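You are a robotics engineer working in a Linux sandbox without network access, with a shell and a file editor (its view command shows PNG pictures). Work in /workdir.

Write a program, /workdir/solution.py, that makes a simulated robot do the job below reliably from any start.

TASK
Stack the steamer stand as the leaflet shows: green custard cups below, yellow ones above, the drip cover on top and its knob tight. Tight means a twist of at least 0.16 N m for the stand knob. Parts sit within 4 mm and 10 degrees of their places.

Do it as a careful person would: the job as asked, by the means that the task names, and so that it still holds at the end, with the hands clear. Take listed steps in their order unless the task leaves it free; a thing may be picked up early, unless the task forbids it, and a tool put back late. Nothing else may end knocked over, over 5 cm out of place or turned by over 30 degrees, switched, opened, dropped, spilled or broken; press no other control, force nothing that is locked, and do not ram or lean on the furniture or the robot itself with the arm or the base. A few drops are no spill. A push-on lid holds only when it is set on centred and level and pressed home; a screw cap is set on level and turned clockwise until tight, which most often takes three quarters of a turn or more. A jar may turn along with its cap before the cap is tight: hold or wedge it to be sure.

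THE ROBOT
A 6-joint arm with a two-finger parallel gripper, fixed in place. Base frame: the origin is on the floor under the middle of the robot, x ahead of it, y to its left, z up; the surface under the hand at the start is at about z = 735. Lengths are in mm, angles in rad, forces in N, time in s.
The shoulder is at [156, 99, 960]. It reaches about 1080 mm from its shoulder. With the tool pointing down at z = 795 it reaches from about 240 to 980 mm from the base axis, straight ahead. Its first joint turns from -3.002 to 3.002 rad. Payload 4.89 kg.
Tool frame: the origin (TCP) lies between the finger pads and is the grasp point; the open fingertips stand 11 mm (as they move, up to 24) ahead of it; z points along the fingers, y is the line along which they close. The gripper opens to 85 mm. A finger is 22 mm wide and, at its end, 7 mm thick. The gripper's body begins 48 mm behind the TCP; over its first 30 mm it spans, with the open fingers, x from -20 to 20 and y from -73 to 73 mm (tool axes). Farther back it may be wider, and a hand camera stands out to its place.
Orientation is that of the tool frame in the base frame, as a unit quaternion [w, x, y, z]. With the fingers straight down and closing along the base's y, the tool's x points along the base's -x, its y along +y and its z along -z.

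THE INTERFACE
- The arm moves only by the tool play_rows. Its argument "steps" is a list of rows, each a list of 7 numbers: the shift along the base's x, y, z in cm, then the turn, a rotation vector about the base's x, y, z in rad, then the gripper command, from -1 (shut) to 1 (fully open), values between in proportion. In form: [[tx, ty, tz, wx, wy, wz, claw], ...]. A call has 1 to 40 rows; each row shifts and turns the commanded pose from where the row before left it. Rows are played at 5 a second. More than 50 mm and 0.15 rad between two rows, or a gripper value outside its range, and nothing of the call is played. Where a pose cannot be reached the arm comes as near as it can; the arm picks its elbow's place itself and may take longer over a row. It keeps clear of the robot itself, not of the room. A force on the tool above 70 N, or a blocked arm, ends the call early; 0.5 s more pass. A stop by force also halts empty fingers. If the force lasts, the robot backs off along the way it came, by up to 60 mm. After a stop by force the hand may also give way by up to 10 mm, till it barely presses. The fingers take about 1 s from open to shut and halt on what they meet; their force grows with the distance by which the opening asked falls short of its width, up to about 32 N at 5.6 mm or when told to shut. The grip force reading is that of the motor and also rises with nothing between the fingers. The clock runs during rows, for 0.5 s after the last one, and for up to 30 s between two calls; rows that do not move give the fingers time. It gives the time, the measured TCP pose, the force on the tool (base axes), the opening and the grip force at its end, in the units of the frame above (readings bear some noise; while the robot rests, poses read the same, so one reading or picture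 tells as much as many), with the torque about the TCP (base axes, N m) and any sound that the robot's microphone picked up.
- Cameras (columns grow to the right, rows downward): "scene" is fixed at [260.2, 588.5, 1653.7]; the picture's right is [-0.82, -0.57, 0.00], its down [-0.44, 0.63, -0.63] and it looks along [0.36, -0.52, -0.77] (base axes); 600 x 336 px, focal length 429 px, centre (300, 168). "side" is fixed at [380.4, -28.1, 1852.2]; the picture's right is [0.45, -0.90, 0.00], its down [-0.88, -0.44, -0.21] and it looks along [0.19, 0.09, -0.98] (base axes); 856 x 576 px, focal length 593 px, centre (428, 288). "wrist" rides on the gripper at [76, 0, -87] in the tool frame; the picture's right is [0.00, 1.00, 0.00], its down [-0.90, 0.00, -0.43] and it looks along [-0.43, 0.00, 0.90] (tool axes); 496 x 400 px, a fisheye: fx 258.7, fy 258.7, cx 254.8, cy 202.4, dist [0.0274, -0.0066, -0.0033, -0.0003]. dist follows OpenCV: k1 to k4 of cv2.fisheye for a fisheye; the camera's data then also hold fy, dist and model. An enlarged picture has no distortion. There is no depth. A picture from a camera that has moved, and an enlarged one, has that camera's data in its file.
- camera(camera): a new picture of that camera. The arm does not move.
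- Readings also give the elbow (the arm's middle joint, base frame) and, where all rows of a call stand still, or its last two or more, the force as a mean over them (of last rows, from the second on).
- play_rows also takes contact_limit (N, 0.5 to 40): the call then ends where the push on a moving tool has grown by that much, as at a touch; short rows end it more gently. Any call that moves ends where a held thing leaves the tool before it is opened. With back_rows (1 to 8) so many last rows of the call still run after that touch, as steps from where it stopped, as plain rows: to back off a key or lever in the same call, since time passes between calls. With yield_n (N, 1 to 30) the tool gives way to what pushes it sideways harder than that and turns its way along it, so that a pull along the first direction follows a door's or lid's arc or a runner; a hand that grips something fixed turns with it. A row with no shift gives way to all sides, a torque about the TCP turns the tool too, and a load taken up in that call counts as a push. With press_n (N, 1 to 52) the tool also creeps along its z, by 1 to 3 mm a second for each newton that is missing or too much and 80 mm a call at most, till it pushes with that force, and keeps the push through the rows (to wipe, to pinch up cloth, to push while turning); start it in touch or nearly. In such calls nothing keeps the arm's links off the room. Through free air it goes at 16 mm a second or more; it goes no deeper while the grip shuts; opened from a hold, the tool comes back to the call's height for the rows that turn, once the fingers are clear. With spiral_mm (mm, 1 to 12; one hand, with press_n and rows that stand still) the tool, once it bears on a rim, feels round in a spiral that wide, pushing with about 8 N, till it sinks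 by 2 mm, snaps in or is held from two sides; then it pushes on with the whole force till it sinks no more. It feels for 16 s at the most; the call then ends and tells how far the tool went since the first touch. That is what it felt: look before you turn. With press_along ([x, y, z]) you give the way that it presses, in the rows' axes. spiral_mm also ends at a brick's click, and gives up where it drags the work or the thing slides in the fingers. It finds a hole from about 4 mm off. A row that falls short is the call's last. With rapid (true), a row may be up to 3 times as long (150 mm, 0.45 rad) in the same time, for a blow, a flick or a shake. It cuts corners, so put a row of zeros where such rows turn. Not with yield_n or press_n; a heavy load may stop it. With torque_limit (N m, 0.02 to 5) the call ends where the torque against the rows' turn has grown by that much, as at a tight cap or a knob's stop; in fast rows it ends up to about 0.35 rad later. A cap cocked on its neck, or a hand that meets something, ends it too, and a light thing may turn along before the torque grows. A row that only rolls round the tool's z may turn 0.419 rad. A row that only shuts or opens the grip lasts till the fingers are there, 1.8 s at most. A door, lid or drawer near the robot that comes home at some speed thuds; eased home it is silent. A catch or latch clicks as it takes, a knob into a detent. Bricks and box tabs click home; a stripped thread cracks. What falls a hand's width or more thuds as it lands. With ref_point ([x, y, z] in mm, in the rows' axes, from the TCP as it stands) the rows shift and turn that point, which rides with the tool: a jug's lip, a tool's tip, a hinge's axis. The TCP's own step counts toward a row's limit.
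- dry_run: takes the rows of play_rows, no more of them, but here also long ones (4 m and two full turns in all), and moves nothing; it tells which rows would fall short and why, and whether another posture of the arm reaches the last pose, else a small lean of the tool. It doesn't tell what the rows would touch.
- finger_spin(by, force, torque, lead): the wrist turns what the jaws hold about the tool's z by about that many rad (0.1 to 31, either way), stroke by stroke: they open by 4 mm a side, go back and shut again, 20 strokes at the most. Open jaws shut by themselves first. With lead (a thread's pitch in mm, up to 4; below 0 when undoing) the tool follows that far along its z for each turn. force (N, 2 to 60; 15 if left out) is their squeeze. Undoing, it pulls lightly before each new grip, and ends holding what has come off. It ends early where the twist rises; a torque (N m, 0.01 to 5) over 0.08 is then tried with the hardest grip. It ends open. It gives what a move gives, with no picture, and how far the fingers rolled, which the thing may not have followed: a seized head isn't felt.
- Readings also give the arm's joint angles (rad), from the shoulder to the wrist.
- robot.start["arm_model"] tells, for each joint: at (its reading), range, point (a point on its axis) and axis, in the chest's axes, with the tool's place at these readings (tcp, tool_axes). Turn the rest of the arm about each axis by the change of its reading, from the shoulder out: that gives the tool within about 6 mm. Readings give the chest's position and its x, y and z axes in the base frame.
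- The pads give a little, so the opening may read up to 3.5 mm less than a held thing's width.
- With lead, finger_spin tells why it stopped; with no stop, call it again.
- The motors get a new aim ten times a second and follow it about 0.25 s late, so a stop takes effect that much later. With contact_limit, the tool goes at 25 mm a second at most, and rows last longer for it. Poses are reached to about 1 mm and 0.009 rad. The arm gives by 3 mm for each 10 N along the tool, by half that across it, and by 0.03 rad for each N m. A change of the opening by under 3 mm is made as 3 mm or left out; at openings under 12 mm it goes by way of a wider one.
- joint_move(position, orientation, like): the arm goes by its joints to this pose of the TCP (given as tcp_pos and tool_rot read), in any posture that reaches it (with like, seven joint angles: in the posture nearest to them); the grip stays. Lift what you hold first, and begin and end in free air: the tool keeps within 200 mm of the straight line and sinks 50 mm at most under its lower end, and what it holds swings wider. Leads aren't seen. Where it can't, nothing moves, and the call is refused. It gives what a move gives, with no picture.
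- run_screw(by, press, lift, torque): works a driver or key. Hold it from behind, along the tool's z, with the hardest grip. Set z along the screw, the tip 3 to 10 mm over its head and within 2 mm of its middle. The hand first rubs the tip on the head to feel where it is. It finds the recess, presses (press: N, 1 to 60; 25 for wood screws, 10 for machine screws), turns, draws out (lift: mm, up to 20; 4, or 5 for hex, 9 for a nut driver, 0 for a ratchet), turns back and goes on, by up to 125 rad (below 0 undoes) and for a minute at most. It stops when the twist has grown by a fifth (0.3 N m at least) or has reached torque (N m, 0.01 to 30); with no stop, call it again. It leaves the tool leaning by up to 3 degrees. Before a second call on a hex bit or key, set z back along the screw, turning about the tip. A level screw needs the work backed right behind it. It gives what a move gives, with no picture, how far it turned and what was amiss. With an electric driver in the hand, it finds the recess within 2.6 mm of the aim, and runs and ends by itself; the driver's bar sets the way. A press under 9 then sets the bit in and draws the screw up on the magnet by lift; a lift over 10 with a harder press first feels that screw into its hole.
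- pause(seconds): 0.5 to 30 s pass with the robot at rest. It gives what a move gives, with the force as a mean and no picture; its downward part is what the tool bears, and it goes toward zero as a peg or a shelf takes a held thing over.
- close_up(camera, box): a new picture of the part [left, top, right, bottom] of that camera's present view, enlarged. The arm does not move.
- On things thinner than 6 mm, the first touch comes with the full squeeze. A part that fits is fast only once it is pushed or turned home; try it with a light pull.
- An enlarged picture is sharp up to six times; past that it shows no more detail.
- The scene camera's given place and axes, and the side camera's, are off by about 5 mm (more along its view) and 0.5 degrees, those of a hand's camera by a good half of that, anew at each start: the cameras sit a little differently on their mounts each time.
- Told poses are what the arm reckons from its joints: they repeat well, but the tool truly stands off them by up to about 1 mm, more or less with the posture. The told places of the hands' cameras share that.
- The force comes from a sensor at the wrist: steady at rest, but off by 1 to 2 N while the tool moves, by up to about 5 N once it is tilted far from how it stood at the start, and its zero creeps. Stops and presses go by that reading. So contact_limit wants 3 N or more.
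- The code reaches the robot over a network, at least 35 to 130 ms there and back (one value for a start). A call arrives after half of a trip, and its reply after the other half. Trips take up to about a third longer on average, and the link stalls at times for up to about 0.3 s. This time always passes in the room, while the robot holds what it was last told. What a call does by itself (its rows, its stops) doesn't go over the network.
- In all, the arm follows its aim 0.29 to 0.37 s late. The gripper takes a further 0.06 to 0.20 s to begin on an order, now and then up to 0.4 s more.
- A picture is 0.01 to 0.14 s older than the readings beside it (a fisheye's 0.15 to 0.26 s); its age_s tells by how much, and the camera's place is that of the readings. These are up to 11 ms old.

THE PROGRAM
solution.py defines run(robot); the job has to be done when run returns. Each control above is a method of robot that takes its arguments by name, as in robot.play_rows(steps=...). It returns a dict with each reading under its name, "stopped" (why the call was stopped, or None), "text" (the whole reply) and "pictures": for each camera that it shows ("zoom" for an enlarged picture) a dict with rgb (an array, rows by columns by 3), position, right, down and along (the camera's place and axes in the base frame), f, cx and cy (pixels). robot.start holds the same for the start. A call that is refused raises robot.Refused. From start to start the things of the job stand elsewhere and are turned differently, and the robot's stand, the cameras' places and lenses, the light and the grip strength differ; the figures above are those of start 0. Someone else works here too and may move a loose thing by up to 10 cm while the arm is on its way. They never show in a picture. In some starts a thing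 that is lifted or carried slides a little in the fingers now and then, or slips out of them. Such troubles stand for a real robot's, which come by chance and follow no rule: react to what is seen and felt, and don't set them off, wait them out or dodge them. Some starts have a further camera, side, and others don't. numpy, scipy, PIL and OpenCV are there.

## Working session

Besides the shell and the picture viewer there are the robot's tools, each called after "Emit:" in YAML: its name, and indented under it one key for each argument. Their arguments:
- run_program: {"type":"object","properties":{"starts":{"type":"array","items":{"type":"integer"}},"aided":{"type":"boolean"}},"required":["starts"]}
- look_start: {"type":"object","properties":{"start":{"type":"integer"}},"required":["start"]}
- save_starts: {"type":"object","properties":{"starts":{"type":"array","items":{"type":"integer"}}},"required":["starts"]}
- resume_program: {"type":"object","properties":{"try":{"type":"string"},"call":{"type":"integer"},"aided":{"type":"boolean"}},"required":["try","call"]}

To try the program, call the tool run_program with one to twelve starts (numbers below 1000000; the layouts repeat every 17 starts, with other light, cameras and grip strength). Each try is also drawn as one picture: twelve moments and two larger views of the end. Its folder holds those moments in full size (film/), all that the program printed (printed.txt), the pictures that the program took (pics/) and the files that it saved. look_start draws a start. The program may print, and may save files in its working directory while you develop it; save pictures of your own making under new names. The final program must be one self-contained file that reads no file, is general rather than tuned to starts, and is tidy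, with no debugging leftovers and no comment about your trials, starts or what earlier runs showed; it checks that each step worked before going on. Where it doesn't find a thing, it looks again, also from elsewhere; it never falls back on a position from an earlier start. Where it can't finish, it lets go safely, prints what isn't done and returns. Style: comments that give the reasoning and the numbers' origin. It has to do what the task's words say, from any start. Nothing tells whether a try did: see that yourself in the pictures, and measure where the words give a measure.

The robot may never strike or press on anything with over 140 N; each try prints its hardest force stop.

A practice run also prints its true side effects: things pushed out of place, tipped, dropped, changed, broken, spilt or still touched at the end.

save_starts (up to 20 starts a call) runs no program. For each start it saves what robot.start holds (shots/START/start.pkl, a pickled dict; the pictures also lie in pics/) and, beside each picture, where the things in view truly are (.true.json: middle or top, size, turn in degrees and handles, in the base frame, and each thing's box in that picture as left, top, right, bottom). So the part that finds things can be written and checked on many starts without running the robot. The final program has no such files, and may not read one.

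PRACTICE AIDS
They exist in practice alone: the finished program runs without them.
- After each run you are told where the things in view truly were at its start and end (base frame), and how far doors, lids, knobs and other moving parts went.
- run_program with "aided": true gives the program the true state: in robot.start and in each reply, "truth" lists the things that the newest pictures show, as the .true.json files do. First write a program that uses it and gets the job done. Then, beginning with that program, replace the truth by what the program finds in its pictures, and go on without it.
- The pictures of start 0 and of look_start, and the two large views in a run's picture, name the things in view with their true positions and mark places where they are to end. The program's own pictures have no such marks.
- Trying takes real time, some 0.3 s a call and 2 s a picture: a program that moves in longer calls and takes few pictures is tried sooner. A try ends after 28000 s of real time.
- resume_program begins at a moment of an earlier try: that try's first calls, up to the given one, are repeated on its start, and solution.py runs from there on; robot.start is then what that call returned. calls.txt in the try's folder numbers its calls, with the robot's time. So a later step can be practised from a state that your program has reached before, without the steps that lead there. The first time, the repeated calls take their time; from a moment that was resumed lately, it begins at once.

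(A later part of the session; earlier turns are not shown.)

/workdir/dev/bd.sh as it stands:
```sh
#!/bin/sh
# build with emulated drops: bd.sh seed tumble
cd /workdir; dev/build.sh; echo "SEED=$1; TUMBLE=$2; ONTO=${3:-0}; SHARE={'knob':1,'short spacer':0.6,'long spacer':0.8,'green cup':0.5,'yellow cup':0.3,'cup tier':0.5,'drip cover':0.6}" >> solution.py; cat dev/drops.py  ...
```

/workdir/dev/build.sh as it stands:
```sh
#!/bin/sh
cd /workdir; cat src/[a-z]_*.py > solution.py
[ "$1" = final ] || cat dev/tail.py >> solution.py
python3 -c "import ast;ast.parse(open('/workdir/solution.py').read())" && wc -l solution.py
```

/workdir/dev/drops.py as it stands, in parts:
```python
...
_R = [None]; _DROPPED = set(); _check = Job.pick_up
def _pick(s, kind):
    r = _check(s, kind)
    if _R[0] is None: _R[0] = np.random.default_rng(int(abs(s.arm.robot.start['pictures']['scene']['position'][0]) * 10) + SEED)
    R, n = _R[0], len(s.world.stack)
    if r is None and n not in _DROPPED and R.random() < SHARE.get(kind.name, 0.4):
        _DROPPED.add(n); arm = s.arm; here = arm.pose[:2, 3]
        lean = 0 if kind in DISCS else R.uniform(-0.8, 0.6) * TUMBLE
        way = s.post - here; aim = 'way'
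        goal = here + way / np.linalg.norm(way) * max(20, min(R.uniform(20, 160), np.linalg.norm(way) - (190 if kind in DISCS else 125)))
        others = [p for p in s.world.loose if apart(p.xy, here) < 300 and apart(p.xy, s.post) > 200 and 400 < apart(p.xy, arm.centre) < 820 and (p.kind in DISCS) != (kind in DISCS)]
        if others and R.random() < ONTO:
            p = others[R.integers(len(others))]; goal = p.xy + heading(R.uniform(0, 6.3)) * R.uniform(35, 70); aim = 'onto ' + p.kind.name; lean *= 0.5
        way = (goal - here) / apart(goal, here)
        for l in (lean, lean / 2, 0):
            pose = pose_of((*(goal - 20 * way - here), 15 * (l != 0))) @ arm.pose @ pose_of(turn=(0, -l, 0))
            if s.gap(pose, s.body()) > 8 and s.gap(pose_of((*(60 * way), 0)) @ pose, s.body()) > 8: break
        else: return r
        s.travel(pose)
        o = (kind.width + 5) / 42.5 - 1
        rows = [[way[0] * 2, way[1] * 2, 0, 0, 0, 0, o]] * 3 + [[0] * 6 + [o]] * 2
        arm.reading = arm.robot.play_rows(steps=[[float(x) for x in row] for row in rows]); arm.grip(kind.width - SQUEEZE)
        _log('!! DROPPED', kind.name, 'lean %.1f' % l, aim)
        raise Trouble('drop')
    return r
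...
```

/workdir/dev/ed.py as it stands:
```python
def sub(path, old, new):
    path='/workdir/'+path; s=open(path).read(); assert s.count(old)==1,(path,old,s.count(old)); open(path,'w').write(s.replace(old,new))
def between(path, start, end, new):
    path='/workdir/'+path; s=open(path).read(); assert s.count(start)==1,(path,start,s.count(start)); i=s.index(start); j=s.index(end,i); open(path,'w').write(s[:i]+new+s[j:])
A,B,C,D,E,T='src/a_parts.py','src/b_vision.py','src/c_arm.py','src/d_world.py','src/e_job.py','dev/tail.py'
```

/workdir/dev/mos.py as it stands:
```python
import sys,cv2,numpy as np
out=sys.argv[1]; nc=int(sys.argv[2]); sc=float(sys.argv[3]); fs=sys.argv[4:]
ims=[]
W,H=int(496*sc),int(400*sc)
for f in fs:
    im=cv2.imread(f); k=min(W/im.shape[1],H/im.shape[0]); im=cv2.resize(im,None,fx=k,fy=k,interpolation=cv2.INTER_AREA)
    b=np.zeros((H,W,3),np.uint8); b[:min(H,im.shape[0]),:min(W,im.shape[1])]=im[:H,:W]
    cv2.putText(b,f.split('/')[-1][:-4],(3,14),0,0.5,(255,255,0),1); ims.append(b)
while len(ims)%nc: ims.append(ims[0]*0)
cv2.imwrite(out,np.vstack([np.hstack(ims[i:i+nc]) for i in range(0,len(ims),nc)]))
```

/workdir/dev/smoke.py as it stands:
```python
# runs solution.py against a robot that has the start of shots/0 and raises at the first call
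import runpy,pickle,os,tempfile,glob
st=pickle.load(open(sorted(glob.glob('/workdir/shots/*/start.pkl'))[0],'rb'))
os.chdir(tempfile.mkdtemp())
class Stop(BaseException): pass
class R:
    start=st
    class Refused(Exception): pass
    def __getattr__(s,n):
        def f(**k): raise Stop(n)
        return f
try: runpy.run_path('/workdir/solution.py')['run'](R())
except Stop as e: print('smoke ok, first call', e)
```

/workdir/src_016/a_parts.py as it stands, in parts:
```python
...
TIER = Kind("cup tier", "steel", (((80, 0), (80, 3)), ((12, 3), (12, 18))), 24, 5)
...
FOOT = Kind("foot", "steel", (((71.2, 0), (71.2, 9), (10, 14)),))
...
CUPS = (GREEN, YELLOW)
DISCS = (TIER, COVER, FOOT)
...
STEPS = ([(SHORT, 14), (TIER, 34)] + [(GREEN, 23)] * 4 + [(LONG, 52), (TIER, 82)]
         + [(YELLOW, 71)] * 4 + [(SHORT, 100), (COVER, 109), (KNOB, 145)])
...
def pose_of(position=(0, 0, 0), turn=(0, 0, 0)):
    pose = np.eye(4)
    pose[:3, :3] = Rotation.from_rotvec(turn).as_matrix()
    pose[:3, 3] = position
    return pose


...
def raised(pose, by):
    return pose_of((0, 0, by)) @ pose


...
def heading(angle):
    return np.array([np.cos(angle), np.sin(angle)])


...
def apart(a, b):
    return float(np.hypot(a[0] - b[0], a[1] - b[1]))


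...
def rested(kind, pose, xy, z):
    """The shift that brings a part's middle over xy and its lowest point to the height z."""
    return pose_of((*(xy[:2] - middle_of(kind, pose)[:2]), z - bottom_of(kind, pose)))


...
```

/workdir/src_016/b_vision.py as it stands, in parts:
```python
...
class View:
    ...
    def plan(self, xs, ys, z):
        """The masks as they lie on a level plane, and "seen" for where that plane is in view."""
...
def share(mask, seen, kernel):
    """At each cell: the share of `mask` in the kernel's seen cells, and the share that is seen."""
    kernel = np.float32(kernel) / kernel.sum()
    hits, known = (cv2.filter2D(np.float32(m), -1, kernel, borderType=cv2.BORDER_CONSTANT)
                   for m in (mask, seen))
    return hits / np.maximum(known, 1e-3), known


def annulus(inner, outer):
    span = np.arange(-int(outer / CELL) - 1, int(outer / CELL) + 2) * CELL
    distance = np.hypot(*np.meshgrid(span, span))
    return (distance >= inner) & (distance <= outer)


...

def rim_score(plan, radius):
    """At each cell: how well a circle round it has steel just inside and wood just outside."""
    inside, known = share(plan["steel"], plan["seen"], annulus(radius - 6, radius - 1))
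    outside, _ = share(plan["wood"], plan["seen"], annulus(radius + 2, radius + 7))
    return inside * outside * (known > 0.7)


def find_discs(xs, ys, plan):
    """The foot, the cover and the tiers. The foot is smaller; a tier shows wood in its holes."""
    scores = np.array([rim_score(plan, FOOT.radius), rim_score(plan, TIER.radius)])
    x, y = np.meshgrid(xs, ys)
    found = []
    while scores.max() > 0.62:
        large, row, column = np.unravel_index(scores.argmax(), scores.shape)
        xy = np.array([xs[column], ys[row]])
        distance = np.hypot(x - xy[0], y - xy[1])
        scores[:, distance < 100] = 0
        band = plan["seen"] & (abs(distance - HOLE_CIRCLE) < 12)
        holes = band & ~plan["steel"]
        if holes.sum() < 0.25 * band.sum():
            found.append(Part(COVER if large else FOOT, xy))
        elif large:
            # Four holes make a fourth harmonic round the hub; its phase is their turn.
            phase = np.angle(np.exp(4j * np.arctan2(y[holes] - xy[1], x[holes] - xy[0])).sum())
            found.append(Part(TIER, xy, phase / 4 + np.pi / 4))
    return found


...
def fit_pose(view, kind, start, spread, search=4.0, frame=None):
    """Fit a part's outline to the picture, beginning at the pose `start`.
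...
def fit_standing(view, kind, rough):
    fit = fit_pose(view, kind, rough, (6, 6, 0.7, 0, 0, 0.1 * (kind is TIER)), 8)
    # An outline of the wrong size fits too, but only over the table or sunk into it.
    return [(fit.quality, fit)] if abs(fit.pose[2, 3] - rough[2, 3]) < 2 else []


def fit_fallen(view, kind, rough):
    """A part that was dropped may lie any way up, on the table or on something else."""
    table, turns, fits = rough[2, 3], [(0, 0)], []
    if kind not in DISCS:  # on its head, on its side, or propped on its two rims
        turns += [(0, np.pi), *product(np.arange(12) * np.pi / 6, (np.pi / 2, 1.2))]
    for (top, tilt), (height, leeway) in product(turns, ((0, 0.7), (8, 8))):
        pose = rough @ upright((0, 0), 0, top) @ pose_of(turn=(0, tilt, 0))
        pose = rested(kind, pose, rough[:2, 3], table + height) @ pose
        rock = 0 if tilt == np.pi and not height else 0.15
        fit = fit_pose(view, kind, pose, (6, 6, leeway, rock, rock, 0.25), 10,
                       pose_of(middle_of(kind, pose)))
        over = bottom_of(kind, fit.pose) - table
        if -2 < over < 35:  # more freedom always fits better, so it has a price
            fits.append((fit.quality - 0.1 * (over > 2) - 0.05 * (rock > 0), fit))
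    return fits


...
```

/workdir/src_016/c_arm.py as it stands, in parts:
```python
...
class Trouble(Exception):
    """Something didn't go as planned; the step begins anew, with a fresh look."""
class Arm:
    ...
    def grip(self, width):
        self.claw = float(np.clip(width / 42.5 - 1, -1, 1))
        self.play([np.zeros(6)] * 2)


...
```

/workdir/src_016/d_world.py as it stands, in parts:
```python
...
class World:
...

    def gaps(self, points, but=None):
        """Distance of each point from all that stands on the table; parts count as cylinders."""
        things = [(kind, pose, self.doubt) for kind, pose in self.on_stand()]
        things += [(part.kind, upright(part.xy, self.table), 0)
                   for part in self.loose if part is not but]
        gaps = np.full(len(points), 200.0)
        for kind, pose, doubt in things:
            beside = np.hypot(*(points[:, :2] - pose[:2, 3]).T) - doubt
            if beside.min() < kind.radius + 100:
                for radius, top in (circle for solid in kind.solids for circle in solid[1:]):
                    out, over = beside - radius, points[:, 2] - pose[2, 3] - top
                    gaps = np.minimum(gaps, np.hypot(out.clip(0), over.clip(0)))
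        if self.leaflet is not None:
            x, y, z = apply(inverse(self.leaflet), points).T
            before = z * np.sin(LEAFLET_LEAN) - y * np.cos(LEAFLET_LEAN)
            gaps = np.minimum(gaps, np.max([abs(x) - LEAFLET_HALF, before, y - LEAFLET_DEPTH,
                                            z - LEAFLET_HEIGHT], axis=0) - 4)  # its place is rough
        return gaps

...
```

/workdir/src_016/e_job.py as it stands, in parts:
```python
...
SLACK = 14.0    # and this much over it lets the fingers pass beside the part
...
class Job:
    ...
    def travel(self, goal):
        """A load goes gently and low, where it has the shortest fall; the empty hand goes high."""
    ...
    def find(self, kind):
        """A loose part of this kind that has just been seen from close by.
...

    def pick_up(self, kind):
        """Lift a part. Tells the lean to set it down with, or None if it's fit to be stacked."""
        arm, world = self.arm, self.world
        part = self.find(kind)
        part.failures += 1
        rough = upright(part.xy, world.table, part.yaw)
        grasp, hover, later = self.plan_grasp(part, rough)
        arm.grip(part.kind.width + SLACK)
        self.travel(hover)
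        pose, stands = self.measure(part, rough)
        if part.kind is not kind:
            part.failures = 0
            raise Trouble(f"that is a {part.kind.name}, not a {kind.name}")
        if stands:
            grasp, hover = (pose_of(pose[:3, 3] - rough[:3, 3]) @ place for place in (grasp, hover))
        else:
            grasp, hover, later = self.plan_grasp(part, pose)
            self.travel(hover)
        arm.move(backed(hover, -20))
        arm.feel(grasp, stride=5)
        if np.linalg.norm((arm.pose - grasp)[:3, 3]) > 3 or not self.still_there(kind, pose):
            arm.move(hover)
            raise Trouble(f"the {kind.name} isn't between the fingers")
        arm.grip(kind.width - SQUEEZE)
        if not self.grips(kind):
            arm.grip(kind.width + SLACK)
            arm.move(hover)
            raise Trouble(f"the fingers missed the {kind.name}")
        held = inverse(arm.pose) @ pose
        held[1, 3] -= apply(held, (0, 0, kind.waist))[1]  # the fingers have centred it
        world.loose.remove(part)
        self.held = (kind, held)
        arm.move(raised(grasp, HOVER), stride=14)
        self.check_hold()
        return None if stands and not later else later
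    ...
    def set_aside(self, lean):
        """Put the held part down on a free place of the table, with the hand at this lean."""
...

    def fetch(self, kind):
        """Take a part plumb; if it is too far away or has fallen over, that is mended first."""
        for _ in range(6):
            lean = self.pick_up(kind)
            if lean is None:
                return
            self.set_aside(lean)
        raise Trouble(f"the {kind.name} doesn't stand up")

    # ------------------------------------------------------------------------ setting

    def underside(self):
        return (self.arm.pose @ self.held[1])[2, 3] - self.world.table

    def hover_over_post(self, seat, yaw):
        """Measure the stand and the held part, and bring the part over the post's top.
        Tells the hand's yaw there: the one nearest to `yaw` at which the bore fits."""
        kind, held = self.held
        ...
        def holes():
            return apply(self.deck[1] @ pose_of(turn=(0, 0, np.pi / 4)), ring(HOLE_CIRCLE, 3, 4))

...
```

View /workdir/v/m.png

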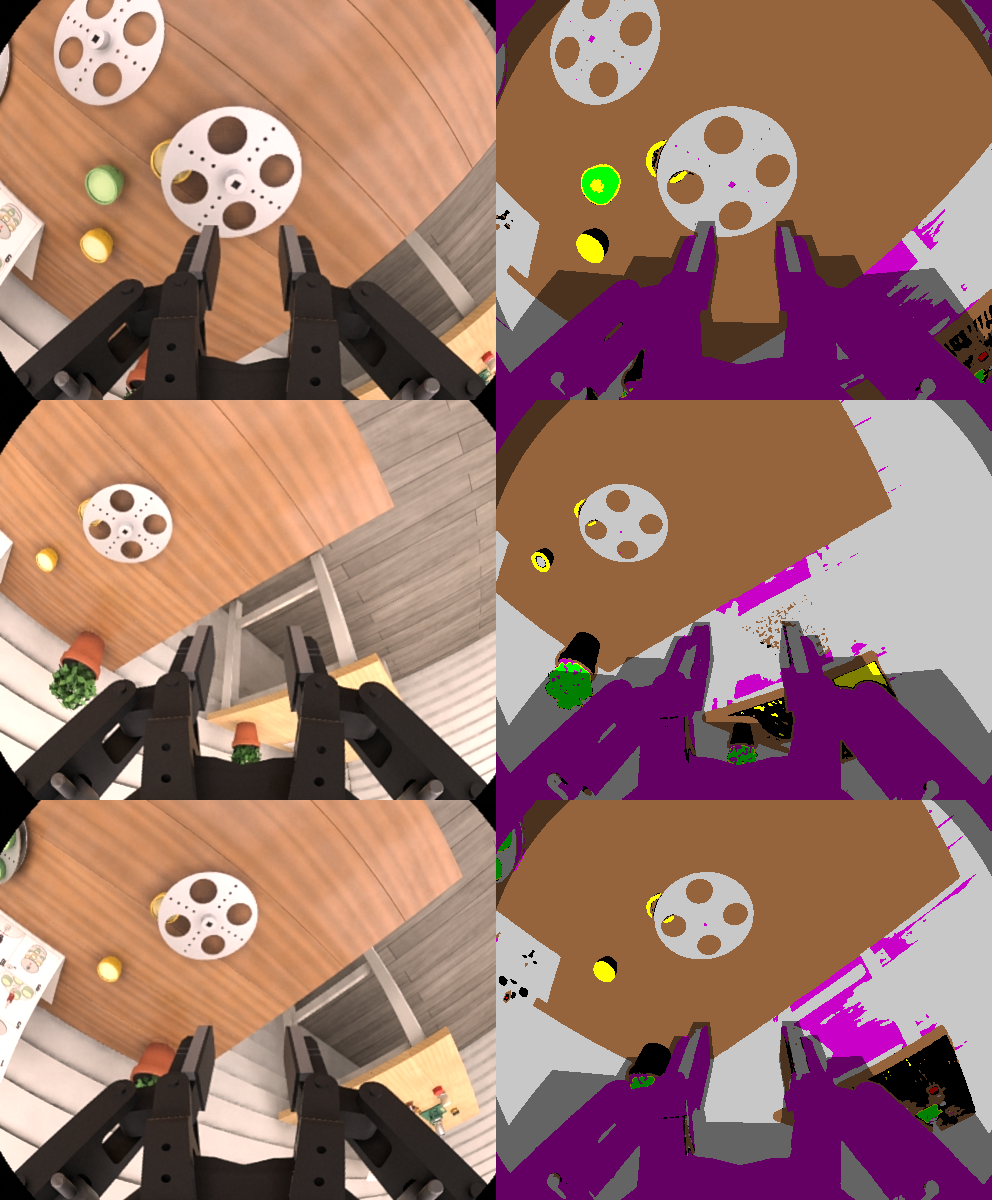

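```bash
cd /workdir && cp src/b_vision.py /tmp/b_old.py && python3 - <<'EOF'
exec(open('dev/ed.py').read())
between(B,'def rim_score(','def find_discs','''def rim_score(plan, radius, slack=0.0):
    """At each cell: how well a circle round it has steel just inside and wood just outside."""
    inside, known = share(plan["steel"], plan["seen"], annulus(radius - 6, radius - 1))
    outside, _ = share(plan["wood"], plan["seen"], annulus(radius + slack + 2, radius + slack + 7))
    return inside * outside * (known > 0.7)


''')
sub(B,'''    """The foot, the cover and the tiers. The foot is smaller; a tier shows wood in its holes."""
    scores = np.array([rim_score(plan, FOOT.radius), rim_score(plan, TIER.radius)])
''','''    """The foot, the cover and the tiers. The foot is smaller; a tier shows wood in its holes.
    A disc that is propped on a cup is nearer to the camera, and looks up to 12 mm larger."""
    scores = np.array([rim_score(plan, FOOT.radius), rim_score(plan, TIER.radius),
                       0.75 * rim_score(plan, TIER.radius, slack=12)])
''')
between(B,'''    table, turns, fits = rough[2, 3]''','''        pose = rested(kind, pose, rough[:2, 3], table + height) @ pose''','''    table, ways, fits = rough[2, 3], np.arange(12) * np.pi / 6, []
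    if kind in DISCS:  # flat, or with one side on a cup
        turns = [(0, 0), *product(ways, (0.2,))]
    else:  # upright, on its head, on its side, or propped on its two rims
        turns = [(0, 0), (0, np.pi), *product(ways, (np.pi / 2, 1.2))]
    for (way, tilt), (height, leeway) in product(turns, ((0, 0.7), (8, 8))):
        pose = rough @ pose_of(turn=(*tilt * heading(way), 0))
''')
sub(E,'''    def pick_up(self, kind):
        """Lift a part. Tells the lean to set it down with, or None if it's fit to be stacked."""
        arm, world = self.arm, self.world
        part = self.find(kind)
        part.failures += 1
''','''    def pick_up(self, part):
        """Lift a part. Tells the lean to set it down with, or None if it's fit to be stacked."""
        arm, world, kind = self.arm, self.world, part.kind
        part.failures += 1
''')
sub(E,"        arm.grip(part.kind.width + SLACK)\n        self.travel(hover)","        arm.grip(kind.width + SLACK)\n        self.travel(hover)")
between(E,'    def fetch(self, kind):','    # ------------------------------------------------------------------------ setting','''    def fetch(self, kind):
        """Take a part plumb. If it is too far away or has fallen over, that is mended first;
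        if it couldn't be had twice, its neighbours are moved out of the way."""
        for _ in range(8):
            part = self.find(kind)
            crowd = [p for p in self.world.beside(part) if p.failures + 2 <= part.failures]
            lean = (self.pick_up(crowd[0]) or 0) if crowd else self.pick_up(part)
            if lean is None:
                return
            self.set_aside(lean)
        raise Trouble(f"the {kind.name} doesn't stand up")

''')
sub(D,'''    def gaps(self, points, but=None):''','''    def beside(self, part):
        """The loose parts, nearest first, that leave no room for a finger; not one it lies on."""
        def gap(other):
            return apart(other.xy, part.xy) - other.kind.radius - part.kind.radius

        return sorted((other for other in self.loose if -15 < gap(other) < 35), key=gap)

    def gaps(self, points, but=None):''')
sub('dev/drops.py','''def _pick(s, kind):
    r = _check(s, kind)
''','''def _pick(s, part):
    r = _check(s, part); kind = part.kind
    if kind is not STEPS[len(s.world.stack)][0]: return r
''')
EOF
cat dev/widecmp.py; cat dev/meas.py
```

```text
# compare find_parts with an older version on saved wide pictures
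import sys; exec(open('/workdir/dev/meas.py').read().split('def one(')[0])
OLD={}; exec(open('/workdir/src/a_parts.py').read()+open('/tmp/b_old.py').read(),OLD)
def cases(runs):
    for run in runs:
      for d in sorted(glob.glob('/workdir/runs/%s_start*'%run)):
        for l in open(d+'/log.txt'):
            m=re.match(r'  #(\d+) camera',l)
            if m: yield d,int(m.group(1))
def one(c):
    v,p=load(*c); a=OLD['find_parts'](v,735.)[0]; b=find_parts(v,735.)[0]
    only=lambda A,B:[(''.join(w[0] for w in f.kind.name.split()),*np.round(f.xy).astype(int).tolist(),round(float(f.slant),1)) for f in A if not any(g.kind.name==f.kind.name and apart(f.xy,g.xy)<5 for g in B)]
    return c,only(a,b),only(b,a)
if __name__=='__main__':
    C=list(cases(sys.argv[2:]))[::int(sys.argv[1])]; R=[r for r in Pool(2).map(one,C,8) if r[1] or r[2]]; print(len(C),'pictures',len(R),'differ')
    for c,a,b in R[:45]: print(c[0][-11:],c[1],'old',a,'new',b)
# offline test of the measuring fits on all saved close-ups
import re,sys,glob,pickle,numpy as np,cv2,time
from multiprocessing import Pool
src=''.join(open(f).read() for f in sorted(glob.glob('/workdir/src/[ab]_*.py')))
exec(src)
KINDS={k.name:k for k in (SHORT,LONG,GREEN,YELLOW,KNOB,TIER,COVER)}
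def cases(runs):
    for run in runs:
      for d in sorted(glob.glob('/workdir/runs/%s_start*'%run)):
        L=open(d+'/log.txt').read().split('\n'); table=735
        for i,l in enumerate(L):
            m=re.search(r"'table', ([\w.()]+)\)",l)
            if m: table=float(re.sub(r'np.float64|[()]','',m.group(1)))
            if l.startswith('> measure') and 'close_up' in L[i+1]:
                yaw=re.search(r'yaw (\S+)',L[i+2])
                yield d,int(re.match(r'  #(\d+)',L[i+1]).group(1)),l[10:].strip(),table,float(yaw.group(1))
def load(d,n):
    p=pickle.load(open('%s/p%03d.pkl'%(d,n),'rb')); told=camera_pose(p['pic'])
    v=View(p['pic'],told@p['mount'],p['gains'],told@inverse(p['told'])); v.hide_hand(p['opening']); return v,p
def one(c):
    d,n,name,table,yaw=c; v,p=load(d,n); kind=KINDS[name]; L=v.lens; h,w=v.rgb.shape[:2]
    ray=v.pose[:3,:3]@[(w/2-L['cx'])/L['f'],(h/2-L['cy'])/L['f'],1]; xy=v.pose[:3,3]+ray*(table+kind.height/2-v.pose[2,3])/ray[2]
    if kind in DISCS: xy=v.tool[:3,3]
    rough=upright(xy,table,np.radians(yaw)); t0=time.time(); r=identify(v,kind,rough); dt=time.time()-t0
    T=p['truth'] and min(p['truth'],key=lambda t:apart(t['centre'],xy)); T=T if T and apart(T['centre'],xy)<25 else None
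    if r is None: return c,None,T,dt
    k,f,stands=r; return c,(k.name,round(f.quality,2),np.round(apply(f.pose,(0,0,k.height/2)),1).tolist(),round(np.degrees(tilt_of(f.pose))),stands,round(f.pose[2,3]-table,1)),T,dt
if __name__=='__main__':
    R=Pool(2).map(one,list(cases(sys.argv[1:])),4); Z={}
    for c,r,T,dt in R:
        if r and r[4] and T and T['tilt']<3 and apart(r[2],T['centre'])<2.5: Z.setdefault(r[0],[]).append((r[1],r[5])); continue
        if r and r[4] and not T: continue
        print(c[0][-11:],c[1],c[2],'->',r and r[:5],'|',T and (T['name'][:6],T['centre'],T['tilt']),'%.1fs'%dt)
    for k,v in Z.items(): v=np.array(v); print(k,len(v),'q',np.percentile(v[:,0],[0,5,50]).round(2),'dz',np.percentile(v[:,1],[0,5,50,95,100]).round(1))
```

```bash
cd /workdir && time python3 dev/widecmp.py 2 016 | cut -c1-170; python3 dev/meas.py 016 | cut -c1-170 | tail -42
```

```text
334 pictures 17 differ
016_start16 112 old [] new [('dc', 252, 566, 0.8)]
/016_start2 78 old [] new [('dc', 501, 14, 0.7)]
/016_start2 95 old [] new [('dc', 497, 20, 0.8)]
/016_start9 92 old [] new [('ct', 184, 807, 0.4)]
/016_start9 318 old [] new [('ct', 185, 807, 0.7)]
/016_start9 342 old [] new [('ct', 182, 809, 0.5)]
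/016_start9 387 old [] new [('ct', 185, 807, 0.7)]
/016_start9 411 old [] new [('ct', 180, 808, 0.5)]
/016_start9 456 old [] new [('ct', 186, 807, 0.7)]
/016_start9 480 old [] new [('ct', 180, 809, 0.5)]
/016_start9 501 old [] new [('ct', 178, 813, 0.6)]
/016_start9 525 old [] new [('ct', 187, 807, 0.7)]
/016_start9 549 old [] new [('ct', 180, 808, 0.5)]
/016_start9 594 old [] new [('ct', 186, 806, 0.7)]
/016_start9 618 old [] new [('ct', 180, 808, 0.5)]
/016_start9 663 old [] new [('ct', 187, 809, 0.7)]
/016_start9 687 old [] new [('ct', 181, 809, 0.5)]
016_start13 669 knob -> ('knob', np.float64(0.97), [543.8, -545.1, 753.8], 99, False) | ('stand ', [544.0, -546.0, 751.0], 94) 2.2s
016_start13 681 knob -> ('knob', np.float64(0.94), [545.1, -545.6, 750.6], 100, False) | ('stand ', [544.0, -546.0, 751.0], 94) 2.2s
016_start13 693 knob -> ('knob', np.float64(0.95), [544.4, -545.6, 752.2], 99, False) | ('stand ', [544.0, -546.0, 751.0], 94) 2.1s
016_start14 115 green cup -> ('green cup', np.float64(1.0), [308.6, 261.3, 749.4], 180, False) | ('green ', [309.0, 262.0, 750.0], 180) 2.0s
016_start14 212 green cup -> ('green cup', np.float64(1.0), [890.6, 273.0, 749.0], 180, False) | ('green ', [891.0, 274.0, 750.0], 180) 2.0s
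016_start14 267 long spacer -> ('long spacer', np.float64(1.0), [563.9, 466.9, 745.3], 91, False) | ('long s', [563.0, 467.0, 746.0], 90) 0.8s
016_start14 284 long spacer -> ('long spacer', np.float64(1.0), [612.1, 489.4, 750.0], 0, True) | ('long s', [612.0, 490.0, 750.0], 180) 0.0s
016_start14 420 yellow cup -> ('yellow cup', np.float64(1.0), [371.9, 518.5, 749.2], 180, False) | None 2.1s
016_start14 439 yellow cup -> ('yellow cup', np.float64(1.0), [368.6, 529.6, 749.1], 180, False) | ('yellow', [368.0, 530.0, 750.0], 180) 2.0s
016_start14 494 short spacer -> ('short spacer', np.float64(1.0), [584.2, 115.4, 745.5], 91, False) | ('short ', [584.0, 116.0, 746.0], 90) 2.3s
016_start14 511 short spacer -> ('short spacer', np.float64(0.97), [567.4, 121.3, 745.1], 0, True) | ('short ', [568.0, 122.0, 745.0], 180) 0.0s
016_start14 590 knob -> ('knob', np.float64(0.99), [783.0, 171.1, 752.4], 95, False) | ('stand ', [785.0, 172.0, 751.0], 94) 2.2s
016_start16 98 green cup -> ('green cup', np.float64(1.0), [105.5, 570.4, 749.7], 180, False) | None 2.0s
016_start16 128 green cup -> ('green cup', np.float64(1.0), [130.4, 617.4, 750.0], 180, False) | ('green ', [129.0, 618.0, 750.0], 180) 2.0s
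016_start16 199 green cup -> ('green cup', np.float64(1.0), [348.5, 733.5, 750.1], 180, False) | None 2.0s
016_start16 254 green cup -> ('green cup', np.float64(0.64), [358.9, 373.2, 757.3], 52, False) | ('green ', [353.0, 367.0, 753.0], 0) 2.0s
016_start16 288 green cup -> ('green cup', np.float64(0.67), [354.1, 369.8, 758.4], 149, False) | ('green ', [353.0, 367.0, 753.0], 0) 2.0s
016_start16 300 green cup -> ('green cup', np.float64(0.64), [358.8, 373.0, 757.4], 52, False) | ('green ', [353.0, 367.0, 753.0], 0) 2.0s
016_start16 312 green cup -> ('green cup', np.float64(0.64), [359.0, 373.1, 757.2], 52, False) | ('green ', [353.0, 367.0, 753.0], 0) 2.0s
016_start16 324 green cup -> None | ('green ', [353.0, 367.0, 753.0], 0) 2.0s
016_start16 401 long spacer -> ('long spacer', np.float64(1.0), [525.1, 612.3, 746.9], 90, False) | ('long s', [525.0, 613.0, 746.0], 90) 0.8s
016_start16 539 yellow cup -> ('yellow cup', np.float64(1.0), [620.9, 331.3, 749.9], 180, False) | ('yellow', [621.0, 332.0, 750.0], 180) 2.2s
016_start16 617 short spacer -> ('short spacer', np.float64(1.0), [719.4, 354.8, 746.5], 89, False) | ('short ', [719.0, 355.0, 746.0], 90) 2.7s
016_start16 634 short spacer -> ('short spacer', np.float64(1.0), [716.9, 336.2, 745.5], 0, True) | ('short ', [717.0, 337.0, 745.0], 180) 0.0s
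016_start16 709 knob -> ('knob', np.float64(1.0), [283.8, 193.7, 751.1], 66, False) | ('stand ', [284.0, 195.0, 750.0], 67) 2.1s
/016_start2 157 green cup -> ('green cup', np.float64(1.0), [411.5, 172.8, 749.5], 180, False) | None 2.0s
/016_start2 234 green cup -> ('green cup', np.float64(1.0), [743.7, 416.3, 749.5], 180, False) | None 2.0s
/016_start2 351 yellow cup -> ('yellow cup', np.float64(1.0), [768.8, -231.8, 749.3], 180, False) | ('yellow', [769.0, -232.0, 750.0], 180) 2.0s
/016_start2 449 short spacer -> ('short spacer', np.float64(0.92), [507.4, -319.4, 745.2], 0, True) | ('short ', [507.0, -319.0, 745.0], 180) 0.0s
/016_start5 141 green cup -> ('green cup', np.float64(0.95), [247.2, 437.5, 757.1], 72, False) | ('green ', [248.0, 438.0, 758.0], 70) 2.1s
/016_start5 233 long spacer -> ('long spacer', np.float64(1.0), [430.5, 434.5, 745.6], 90, False) | ('long s', [431.0, 434.0, 746.0], 90) 0.8s
/016_start5 350 yellow cup -> ('yellow cup', np.float64(1.0), [295.3, 830.4, 749.5], 180, False) | ('yellow', [296.0, 831.0, 750.0], 180) 2.0s
/016_start5 427 yellow cup -> ('yellow cup', np.float64(1.0), [271.2, 824.6, 749.7], 180, False) | ('yellow', [272.0, 825.0, 750.0], 180) 2.0s
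/016_start9 205 green cup -> ('green cup', np.float64(1.0), [425.6, 792.2, 749.3], 180, False) | ('green ', [426.0, 793.0, 750.0], 180) 2.1s
/016_start9 256 green cup -> ('green cup', np.float64(1.0), [337.1, 352.8, 749.4], 180, False) | ('green ', [337.0, 353.0, 750.0], 180) 2.0s
short spacer 21 q [0.87 0.9  0.97] dz [0.  0.2 0.4 0.7 0.8]
cup tier 17 q [0.94 0.94 0.95] dz [-0.1 -0.1  0.   0.3  0.3]
green cup 55 q [0.68 0.77 0.83] dz [-0.5 -0.4 -0.1  0.3  0.5]
long spacer 9 q [1. 1. 1.] dz [-0.2 -0.1  0.2  0.5  0.5]
yellow cup 34 q [0.97 0.97 0.98] dz [-0.6 -0.6 -0.3  0.   0.3]
drip cover 7 q [0.92 0.92 0.94] dz [0.4 0.4 0.6 0.8 0.8]
knob 10 q [0.95 0.95 0.99] dz [-0.5 -0.4  0.   0.3  0.3]
real	1m31.093s
user	2m56.538s
sys	0m3.963s
```

```bash
cd /workdir && grep -n -E '^!!|FALLEN|heard' runs/016_start16/log.txt | cut -c1-200 | sed -n 9,32p; python3 dev/mos.py v/m.png 3 0.9 runs/016_start16/f254.jpg runs/016_start16/f288.jpg $(ls runs/016_start16/f3[2-4]*.jpg | head -4)
```

```text
588:!! DROPPED green cup lean -0.8 way
589:!! TROUBLE in fetch drop
617:    fit FALLEN green cup q=0.57 n=70 [354.1, 369.5, 758.4] yaw 5.5 tilt 149.9 d_tool [8.5, 6.2, -36.0] [-103.5, 108.7, -6.1] TRUE green custar [353.0, 367.0, 753.0] yaw -122.0 tilt 0 z [738.0, 768
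628:!! TROUBLE in pick_up the green cup isn't between the fingers
707:    fit FALLEN green cup q=0.65 n=73 [358.8, 373.1, 757.4] yaw -119.1 tilt 51.3 d_tool [-15.2, 1.5, -12.8] [-51.7, -30.9, 103.4] TRUE green custar [353.0, 367.0, 753.0] yaw -122.0 tilt 0 z [738.0,
718:!! TROUBLE in pick_up the green cup isn't between the fingers
744:    fit FALLEN green cup q=0.76 n=58 [349.8, 362.0, 771.6] yaw -2.2 tilt 164.4 d_tool [14.1, -1.6, -50.7] [-128.4, 115.9, -22.3] TRUE green custar [353.0, 367.0, 753.0] yaw -122.0 tilt 0 z [738.0,
755:!! TROUBLE in pick_up the green cup isn't between the fingers
781:    fit FALLEN green cup q=0.64 n=72 [359.0, 373.1, 757.2] yaw -132.9 tilt 52.1 d_tool [-15.4, 1.4, -12.6] [-60.5, -23.1, 122.7] TRUE green custar [353.0, 367.0, 753.0] yaw -122.0 tilt 0 z [738.0,
792:!! TROUBLE in pick_up the green cup isn't between the fingers
818:    fit FALLEN green cup q=0.65 n=78 [353.9, 367.4, 752.5] yaw 8.8 tilt 1.1 d_tool [3.6, 0.2, -2.3] [-0.0, -1.2, -8.8] TRUE green custar [353.0, 367.0, 753.0] yaw -122.0 tilt 0 z [738.0, 768.0]
922:!! DROPPED long spacer lean 0.2 way
923:!! TROUBLE in fetch drop
999:    fit FALLEN long spacer q=1.00 n=120 [525.1, 612.3, 746.8] yaw 54.6 tilt 90.2 d_tool [13.0, 0.1, -11.6] [-39.4, 83.5, -40.6] TRUE long spacer [525.0, 613.0, 746.0] yaw 145.0 tilt 90 z [734.0, 7
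1306:!! DROPPED yellow cup lean 0.5 way
1307:!! TROUBLE in fetch drop
1335:    fit FALLEN yellow cup q=1.00 n=72 [620.9, 331.2, 749.9] yaw -0.5 tilt 180.0 d_tool [-1.5, 0.2, -29.7] [-90.6, 155.6, -0.9] TRUE yellow custa [621.0, 332.0, 750.0] yaw -128.0 tilt 180 z [735.0
1441:!! DROPPED short spacer lean 0.5 way
1442:!! TROUBLE in fetch drop
1519:    fit FALLEN short spacer q=1.00 n=120 [718.6, 354.4, 748.3] yaw 87.0 tilt 89.6 d_tool [5.6, -7.8, -12.9] [23.9, 94.3, -67.1] TRUE short spacer [719.0, 355.0, 746.0] yaw -3.0 tilt 90 z [733.0, 
1622:!! DROPPED drip cover lean 0.0 way
1623:!! TROUBLE in fetch drop
1713:!! DROPPED knob lean 0.0 way
1714:!! TROUBLE in fetch drop
```

View /workdir/v/m.png

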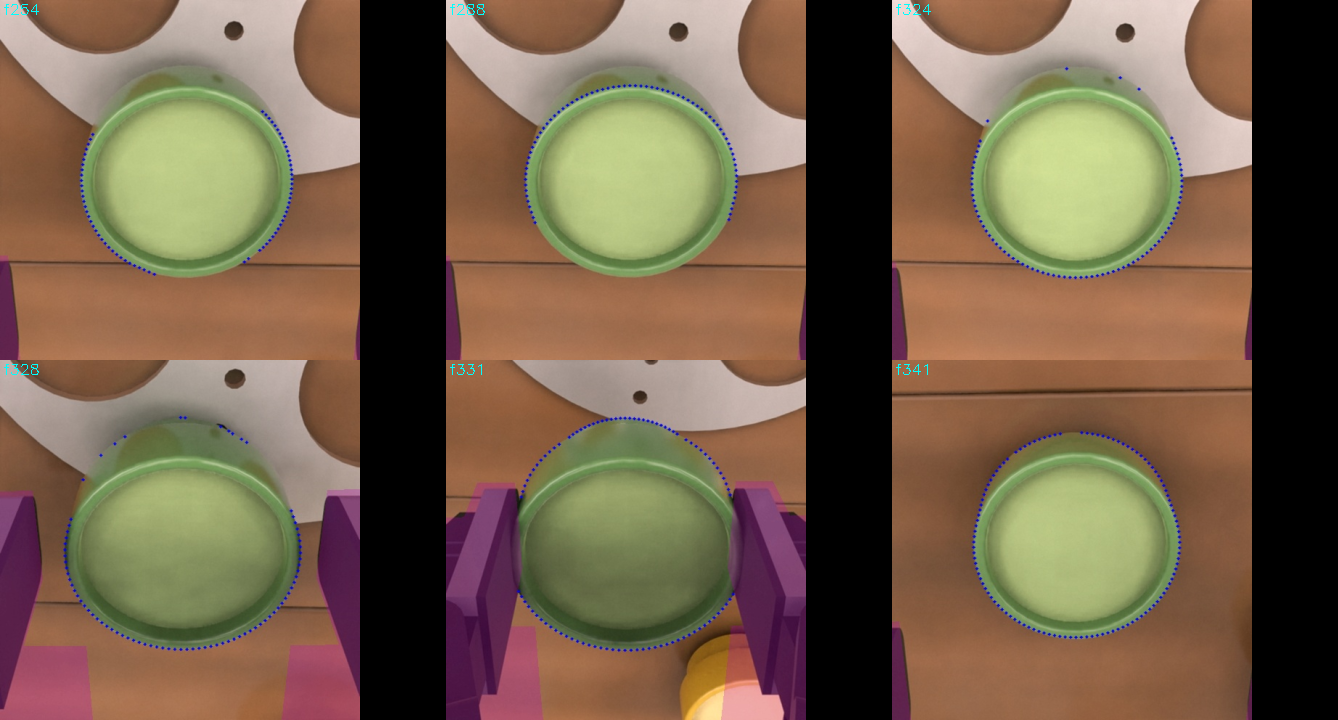

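```bash
cd /workdir && python3 dev/meas.py 013 015 016 | sed 's/ [0-9.]*s$//' > /tmp/m_old.txt; python3 - <<'EOF'
exec(open('dev/ed.py').read())
between(B,'def fit_standing(','def fit_fallen(','''def fit_standing(view, kind, rough):
    """On the table, or on a tier's plate. An outline of the wrong size fits at other heights."""
    fits = [fit_pose(view, kind, raised(rough, over), (6, 6, 0.7, 0, 0, 0.1 * (kind is TIER)), 8)
            for over in (0, 3)]
    return [(fit.quality, fit) for fit in fits if -2 < fit.pose[2, 3] - rough[2, 3] < 4]


''')
EOF
python3 dev/meas.py 013 015 016 | sed 's/ [0-9.]*s$//' > /tmp/m_new.txt; diff /tmp/m_old.txt /tmp/m_new.txt | cut -c1-170
```

```text
14c14
< /013_start3 573 knob -> ('knob', np.float64(0.95), [647.1, 117.4, 749.7], 180, False) | ('stand ', [648.0, 117.0, 750.0], 180)
---
> /013_start3 573 knob -> ('knob', np.float64(0.77), [644.5, 117.0, 748.0], 0, True) | ('stand ', [648.0, 117.0, 750.0], 180)
49,50c49,50
< 015_start11 509 knob -> ('knob', np.float64(0.99), [607.4, -455.2, 748.6], 180, False) | ('stand ', [607.0, -456.0, 750.0], 180)
< 015_start11 521 knob -> ('knob', np.float64(0.98), [607.2, -455.1, 748.5], 180, False) | ('stand ', [607.0, -456.0, 750.0], 180)
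---
> 015_start11 509 knob -> ('knob', np.float64(0.82), [605.4, -453.2, 747.1], 0, True) | ('stand ', [607.0, -456.0, 750.0], 180)
> 015_start11 521 knob -> ('knob', np.float64(0.82), [605.2, -453.1, 747.0], 0, True) | ('stand ', [607.0, -456.0, 750.0], 180)
114c114
< 016_start13 627 knob -> ('knob', np.float64(0.98), [537.8, -528.5, 749.8], 180, False) | ('stand ', [538.0, -529.0, 750.0], 180)
---
> 016_start13 627 knob -> ('knob', np.float64(0.81), [535.2, -528.1, 747.9], 0, True) | ('stand ', [538.0, -529.0, 750.0], 180)
132,136d131
< 016_start16 254 green cup -> ('green cup', np.float64(0.64), [358.9, 373.2, 757.3], 52, False) | ('green ', [353.0, 367.0, 753.0], 0)
< 016_start16 288 green cup -> ('green cup', np.float64(0.67), [354.1, 369.8, 758.4], 149, False) | ('green ', [353.0, 367.0, 753.0], 0)
< 016_start16 300 green cup -> ('green cup', np.float64(0.64), [358.8, 373.0, 757.4], 52, False) | ('green ', [353.0, 367.0, 753.0], 0)
< 016_start16 312 green cup -> ('green cup', np.float64(0.64), [359.0, 373.1, 757.2], 52, False) | ('green ', [353.0, 367.0, 753.0], 0)
< 016_start16 324 green cup -> None | ('green ', [353.0, 367.0, 753.0], 0)
152,154c147,149
< short spacer 51 q [0.87 0.9  0.98] dz [-0.5 -0.1  0.3  0.7  0.8]
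< cup tier 44 q [0.89 0.9  0.96] dz [-0.6 -0.2 -0.   0.3  0.3]
< green cup 127 q [0.62 0.71 0.83] dz [-0.7 -0.5 -0.1  0.3  1.8]
---
> short spacer 51 q [0.87 0.9  0.99] dz [-0.5 -0.1  0.3  0.8  1.2]
> cup tier 44 q [0.89 0.9  0.96] dz [-0.6 -0.2  0.   0.3  0.3]
> green cup 132 q [0.62 0.67 0.82] dz [-0.6 -0.4 -0.1  0.4  2.6]
158c153
< knob 19 q [0.95 0.96 1.  ] dz [-0.8 -0.5 -0.1  0.3  0.6]
---
> knob 19 q [0.95 0.96 1.  ] dz [-0.5 -0.5 -0.1  0.3  0.6]
```

```bash
cd /workdir && python3 - <<'EOF'
exec(open('dev/ed.py').read())
between(B,'def fit_standing(','def fit_fallen(','''def fit_standing(view, kind, rough):
    fit = fit_pose(view, kind, rough, (6, 6, 0.7, 0, 0, 0.1 * (kind is TIER)), 8)
    # An outline of the wrong size fits too, but only over the table or sunk into it.
    # A cup has no such twin, and counts as standing on a tier's plate as well.
    over = fit.pose[2, 3] - rough[2, 3]
    return [(fit.quality, fit)] if -2 < over < (4 if kind in CUPS else 2) else []


''')
EOF
python3 dev/meas.py 013 015 016 | sed 's/ [0-9.]*s$//' > /tmp/m_new.txt; diff /tmp/m_old.txt /tmp/m_new.txt | cut -c1-170; grep -v -E "^(short|cup t|green|long|yellow|drip|knob)" /tmp/m_new.txt | grep -E "None \|" | cut -c1-150
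```

```text
132,136d131
< 016_start16 254 green cup -> ('green cup', np.float64(0.64), [358.9, 373.2, 757.3], 52, False) | ('green ', [353.0, 367.0, 753.0], 0)
< 016_start16 288 green cup -> ('green cup', np.float64(0.67), [354.1, 369.8, 758.4], 149, False) | ('green ', [353.0, 367.0, 753.0], 0)
< 016_start16 300 green cup -> ('green cup', np.float64(0.64), [358.8, 373.0, 757.4], 52, False) | ('green ', [353.0, 367.0, 753.0], 0)
< 016_start16 312 green cup -> ('green cup', np.float64(0.64), [359.0, 373.1, 757.2], 52, False) | ('green ', [353.0, 367.0, 753.0], 0)
< 016_start16 324 green cup -> None | ('green ', [353.0, 367.0, 753.0], 0)
154c149
< green cup 127 q [0.62 0.71 0.83] dz [-0.7 -0.5 -0.1  0.3  1.8]
---
> green cup 132 q [0.62 0.67 0.82] dz [-0.7 -0.5 -0.1  0.4  2.3]
/013_start2 102 green cup -> None | None
015_start13 78 cup tier -> None | None
015_start14 92 short spacer -> None | None
/015_start9 214 green cup -> None | None
/015_start9 221 green cup -> None | None
/015_start9 235 green cup -> None | None
/015_start9 242 green cup -> None | None
/015_start9 249 green cup -> None | None
```

```bash
cd /workdir && grep -E '^!! DROP' runs/016_start12/log.txt; sed -i 's/if others and R.random() < ONTO:/if others and R.random() < ONTO * (4 if kind in DISCS else 1):/' dev/drops.py && dev/bd.sh 3 1.0 0.2 && python3 dev/smoke.py | tail -3
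```

```text
!! DROPPED short spacer lean -0.4 way
!! DROPPED cup tier lean 0.0 way
!! DROPPED green cup lean -0.3 way
!! DROPPED green cup lean -0.1 way
!! DROPPED green cup lean 0.1 way
1687 solution.py
smoke ok, first call play_rows
```

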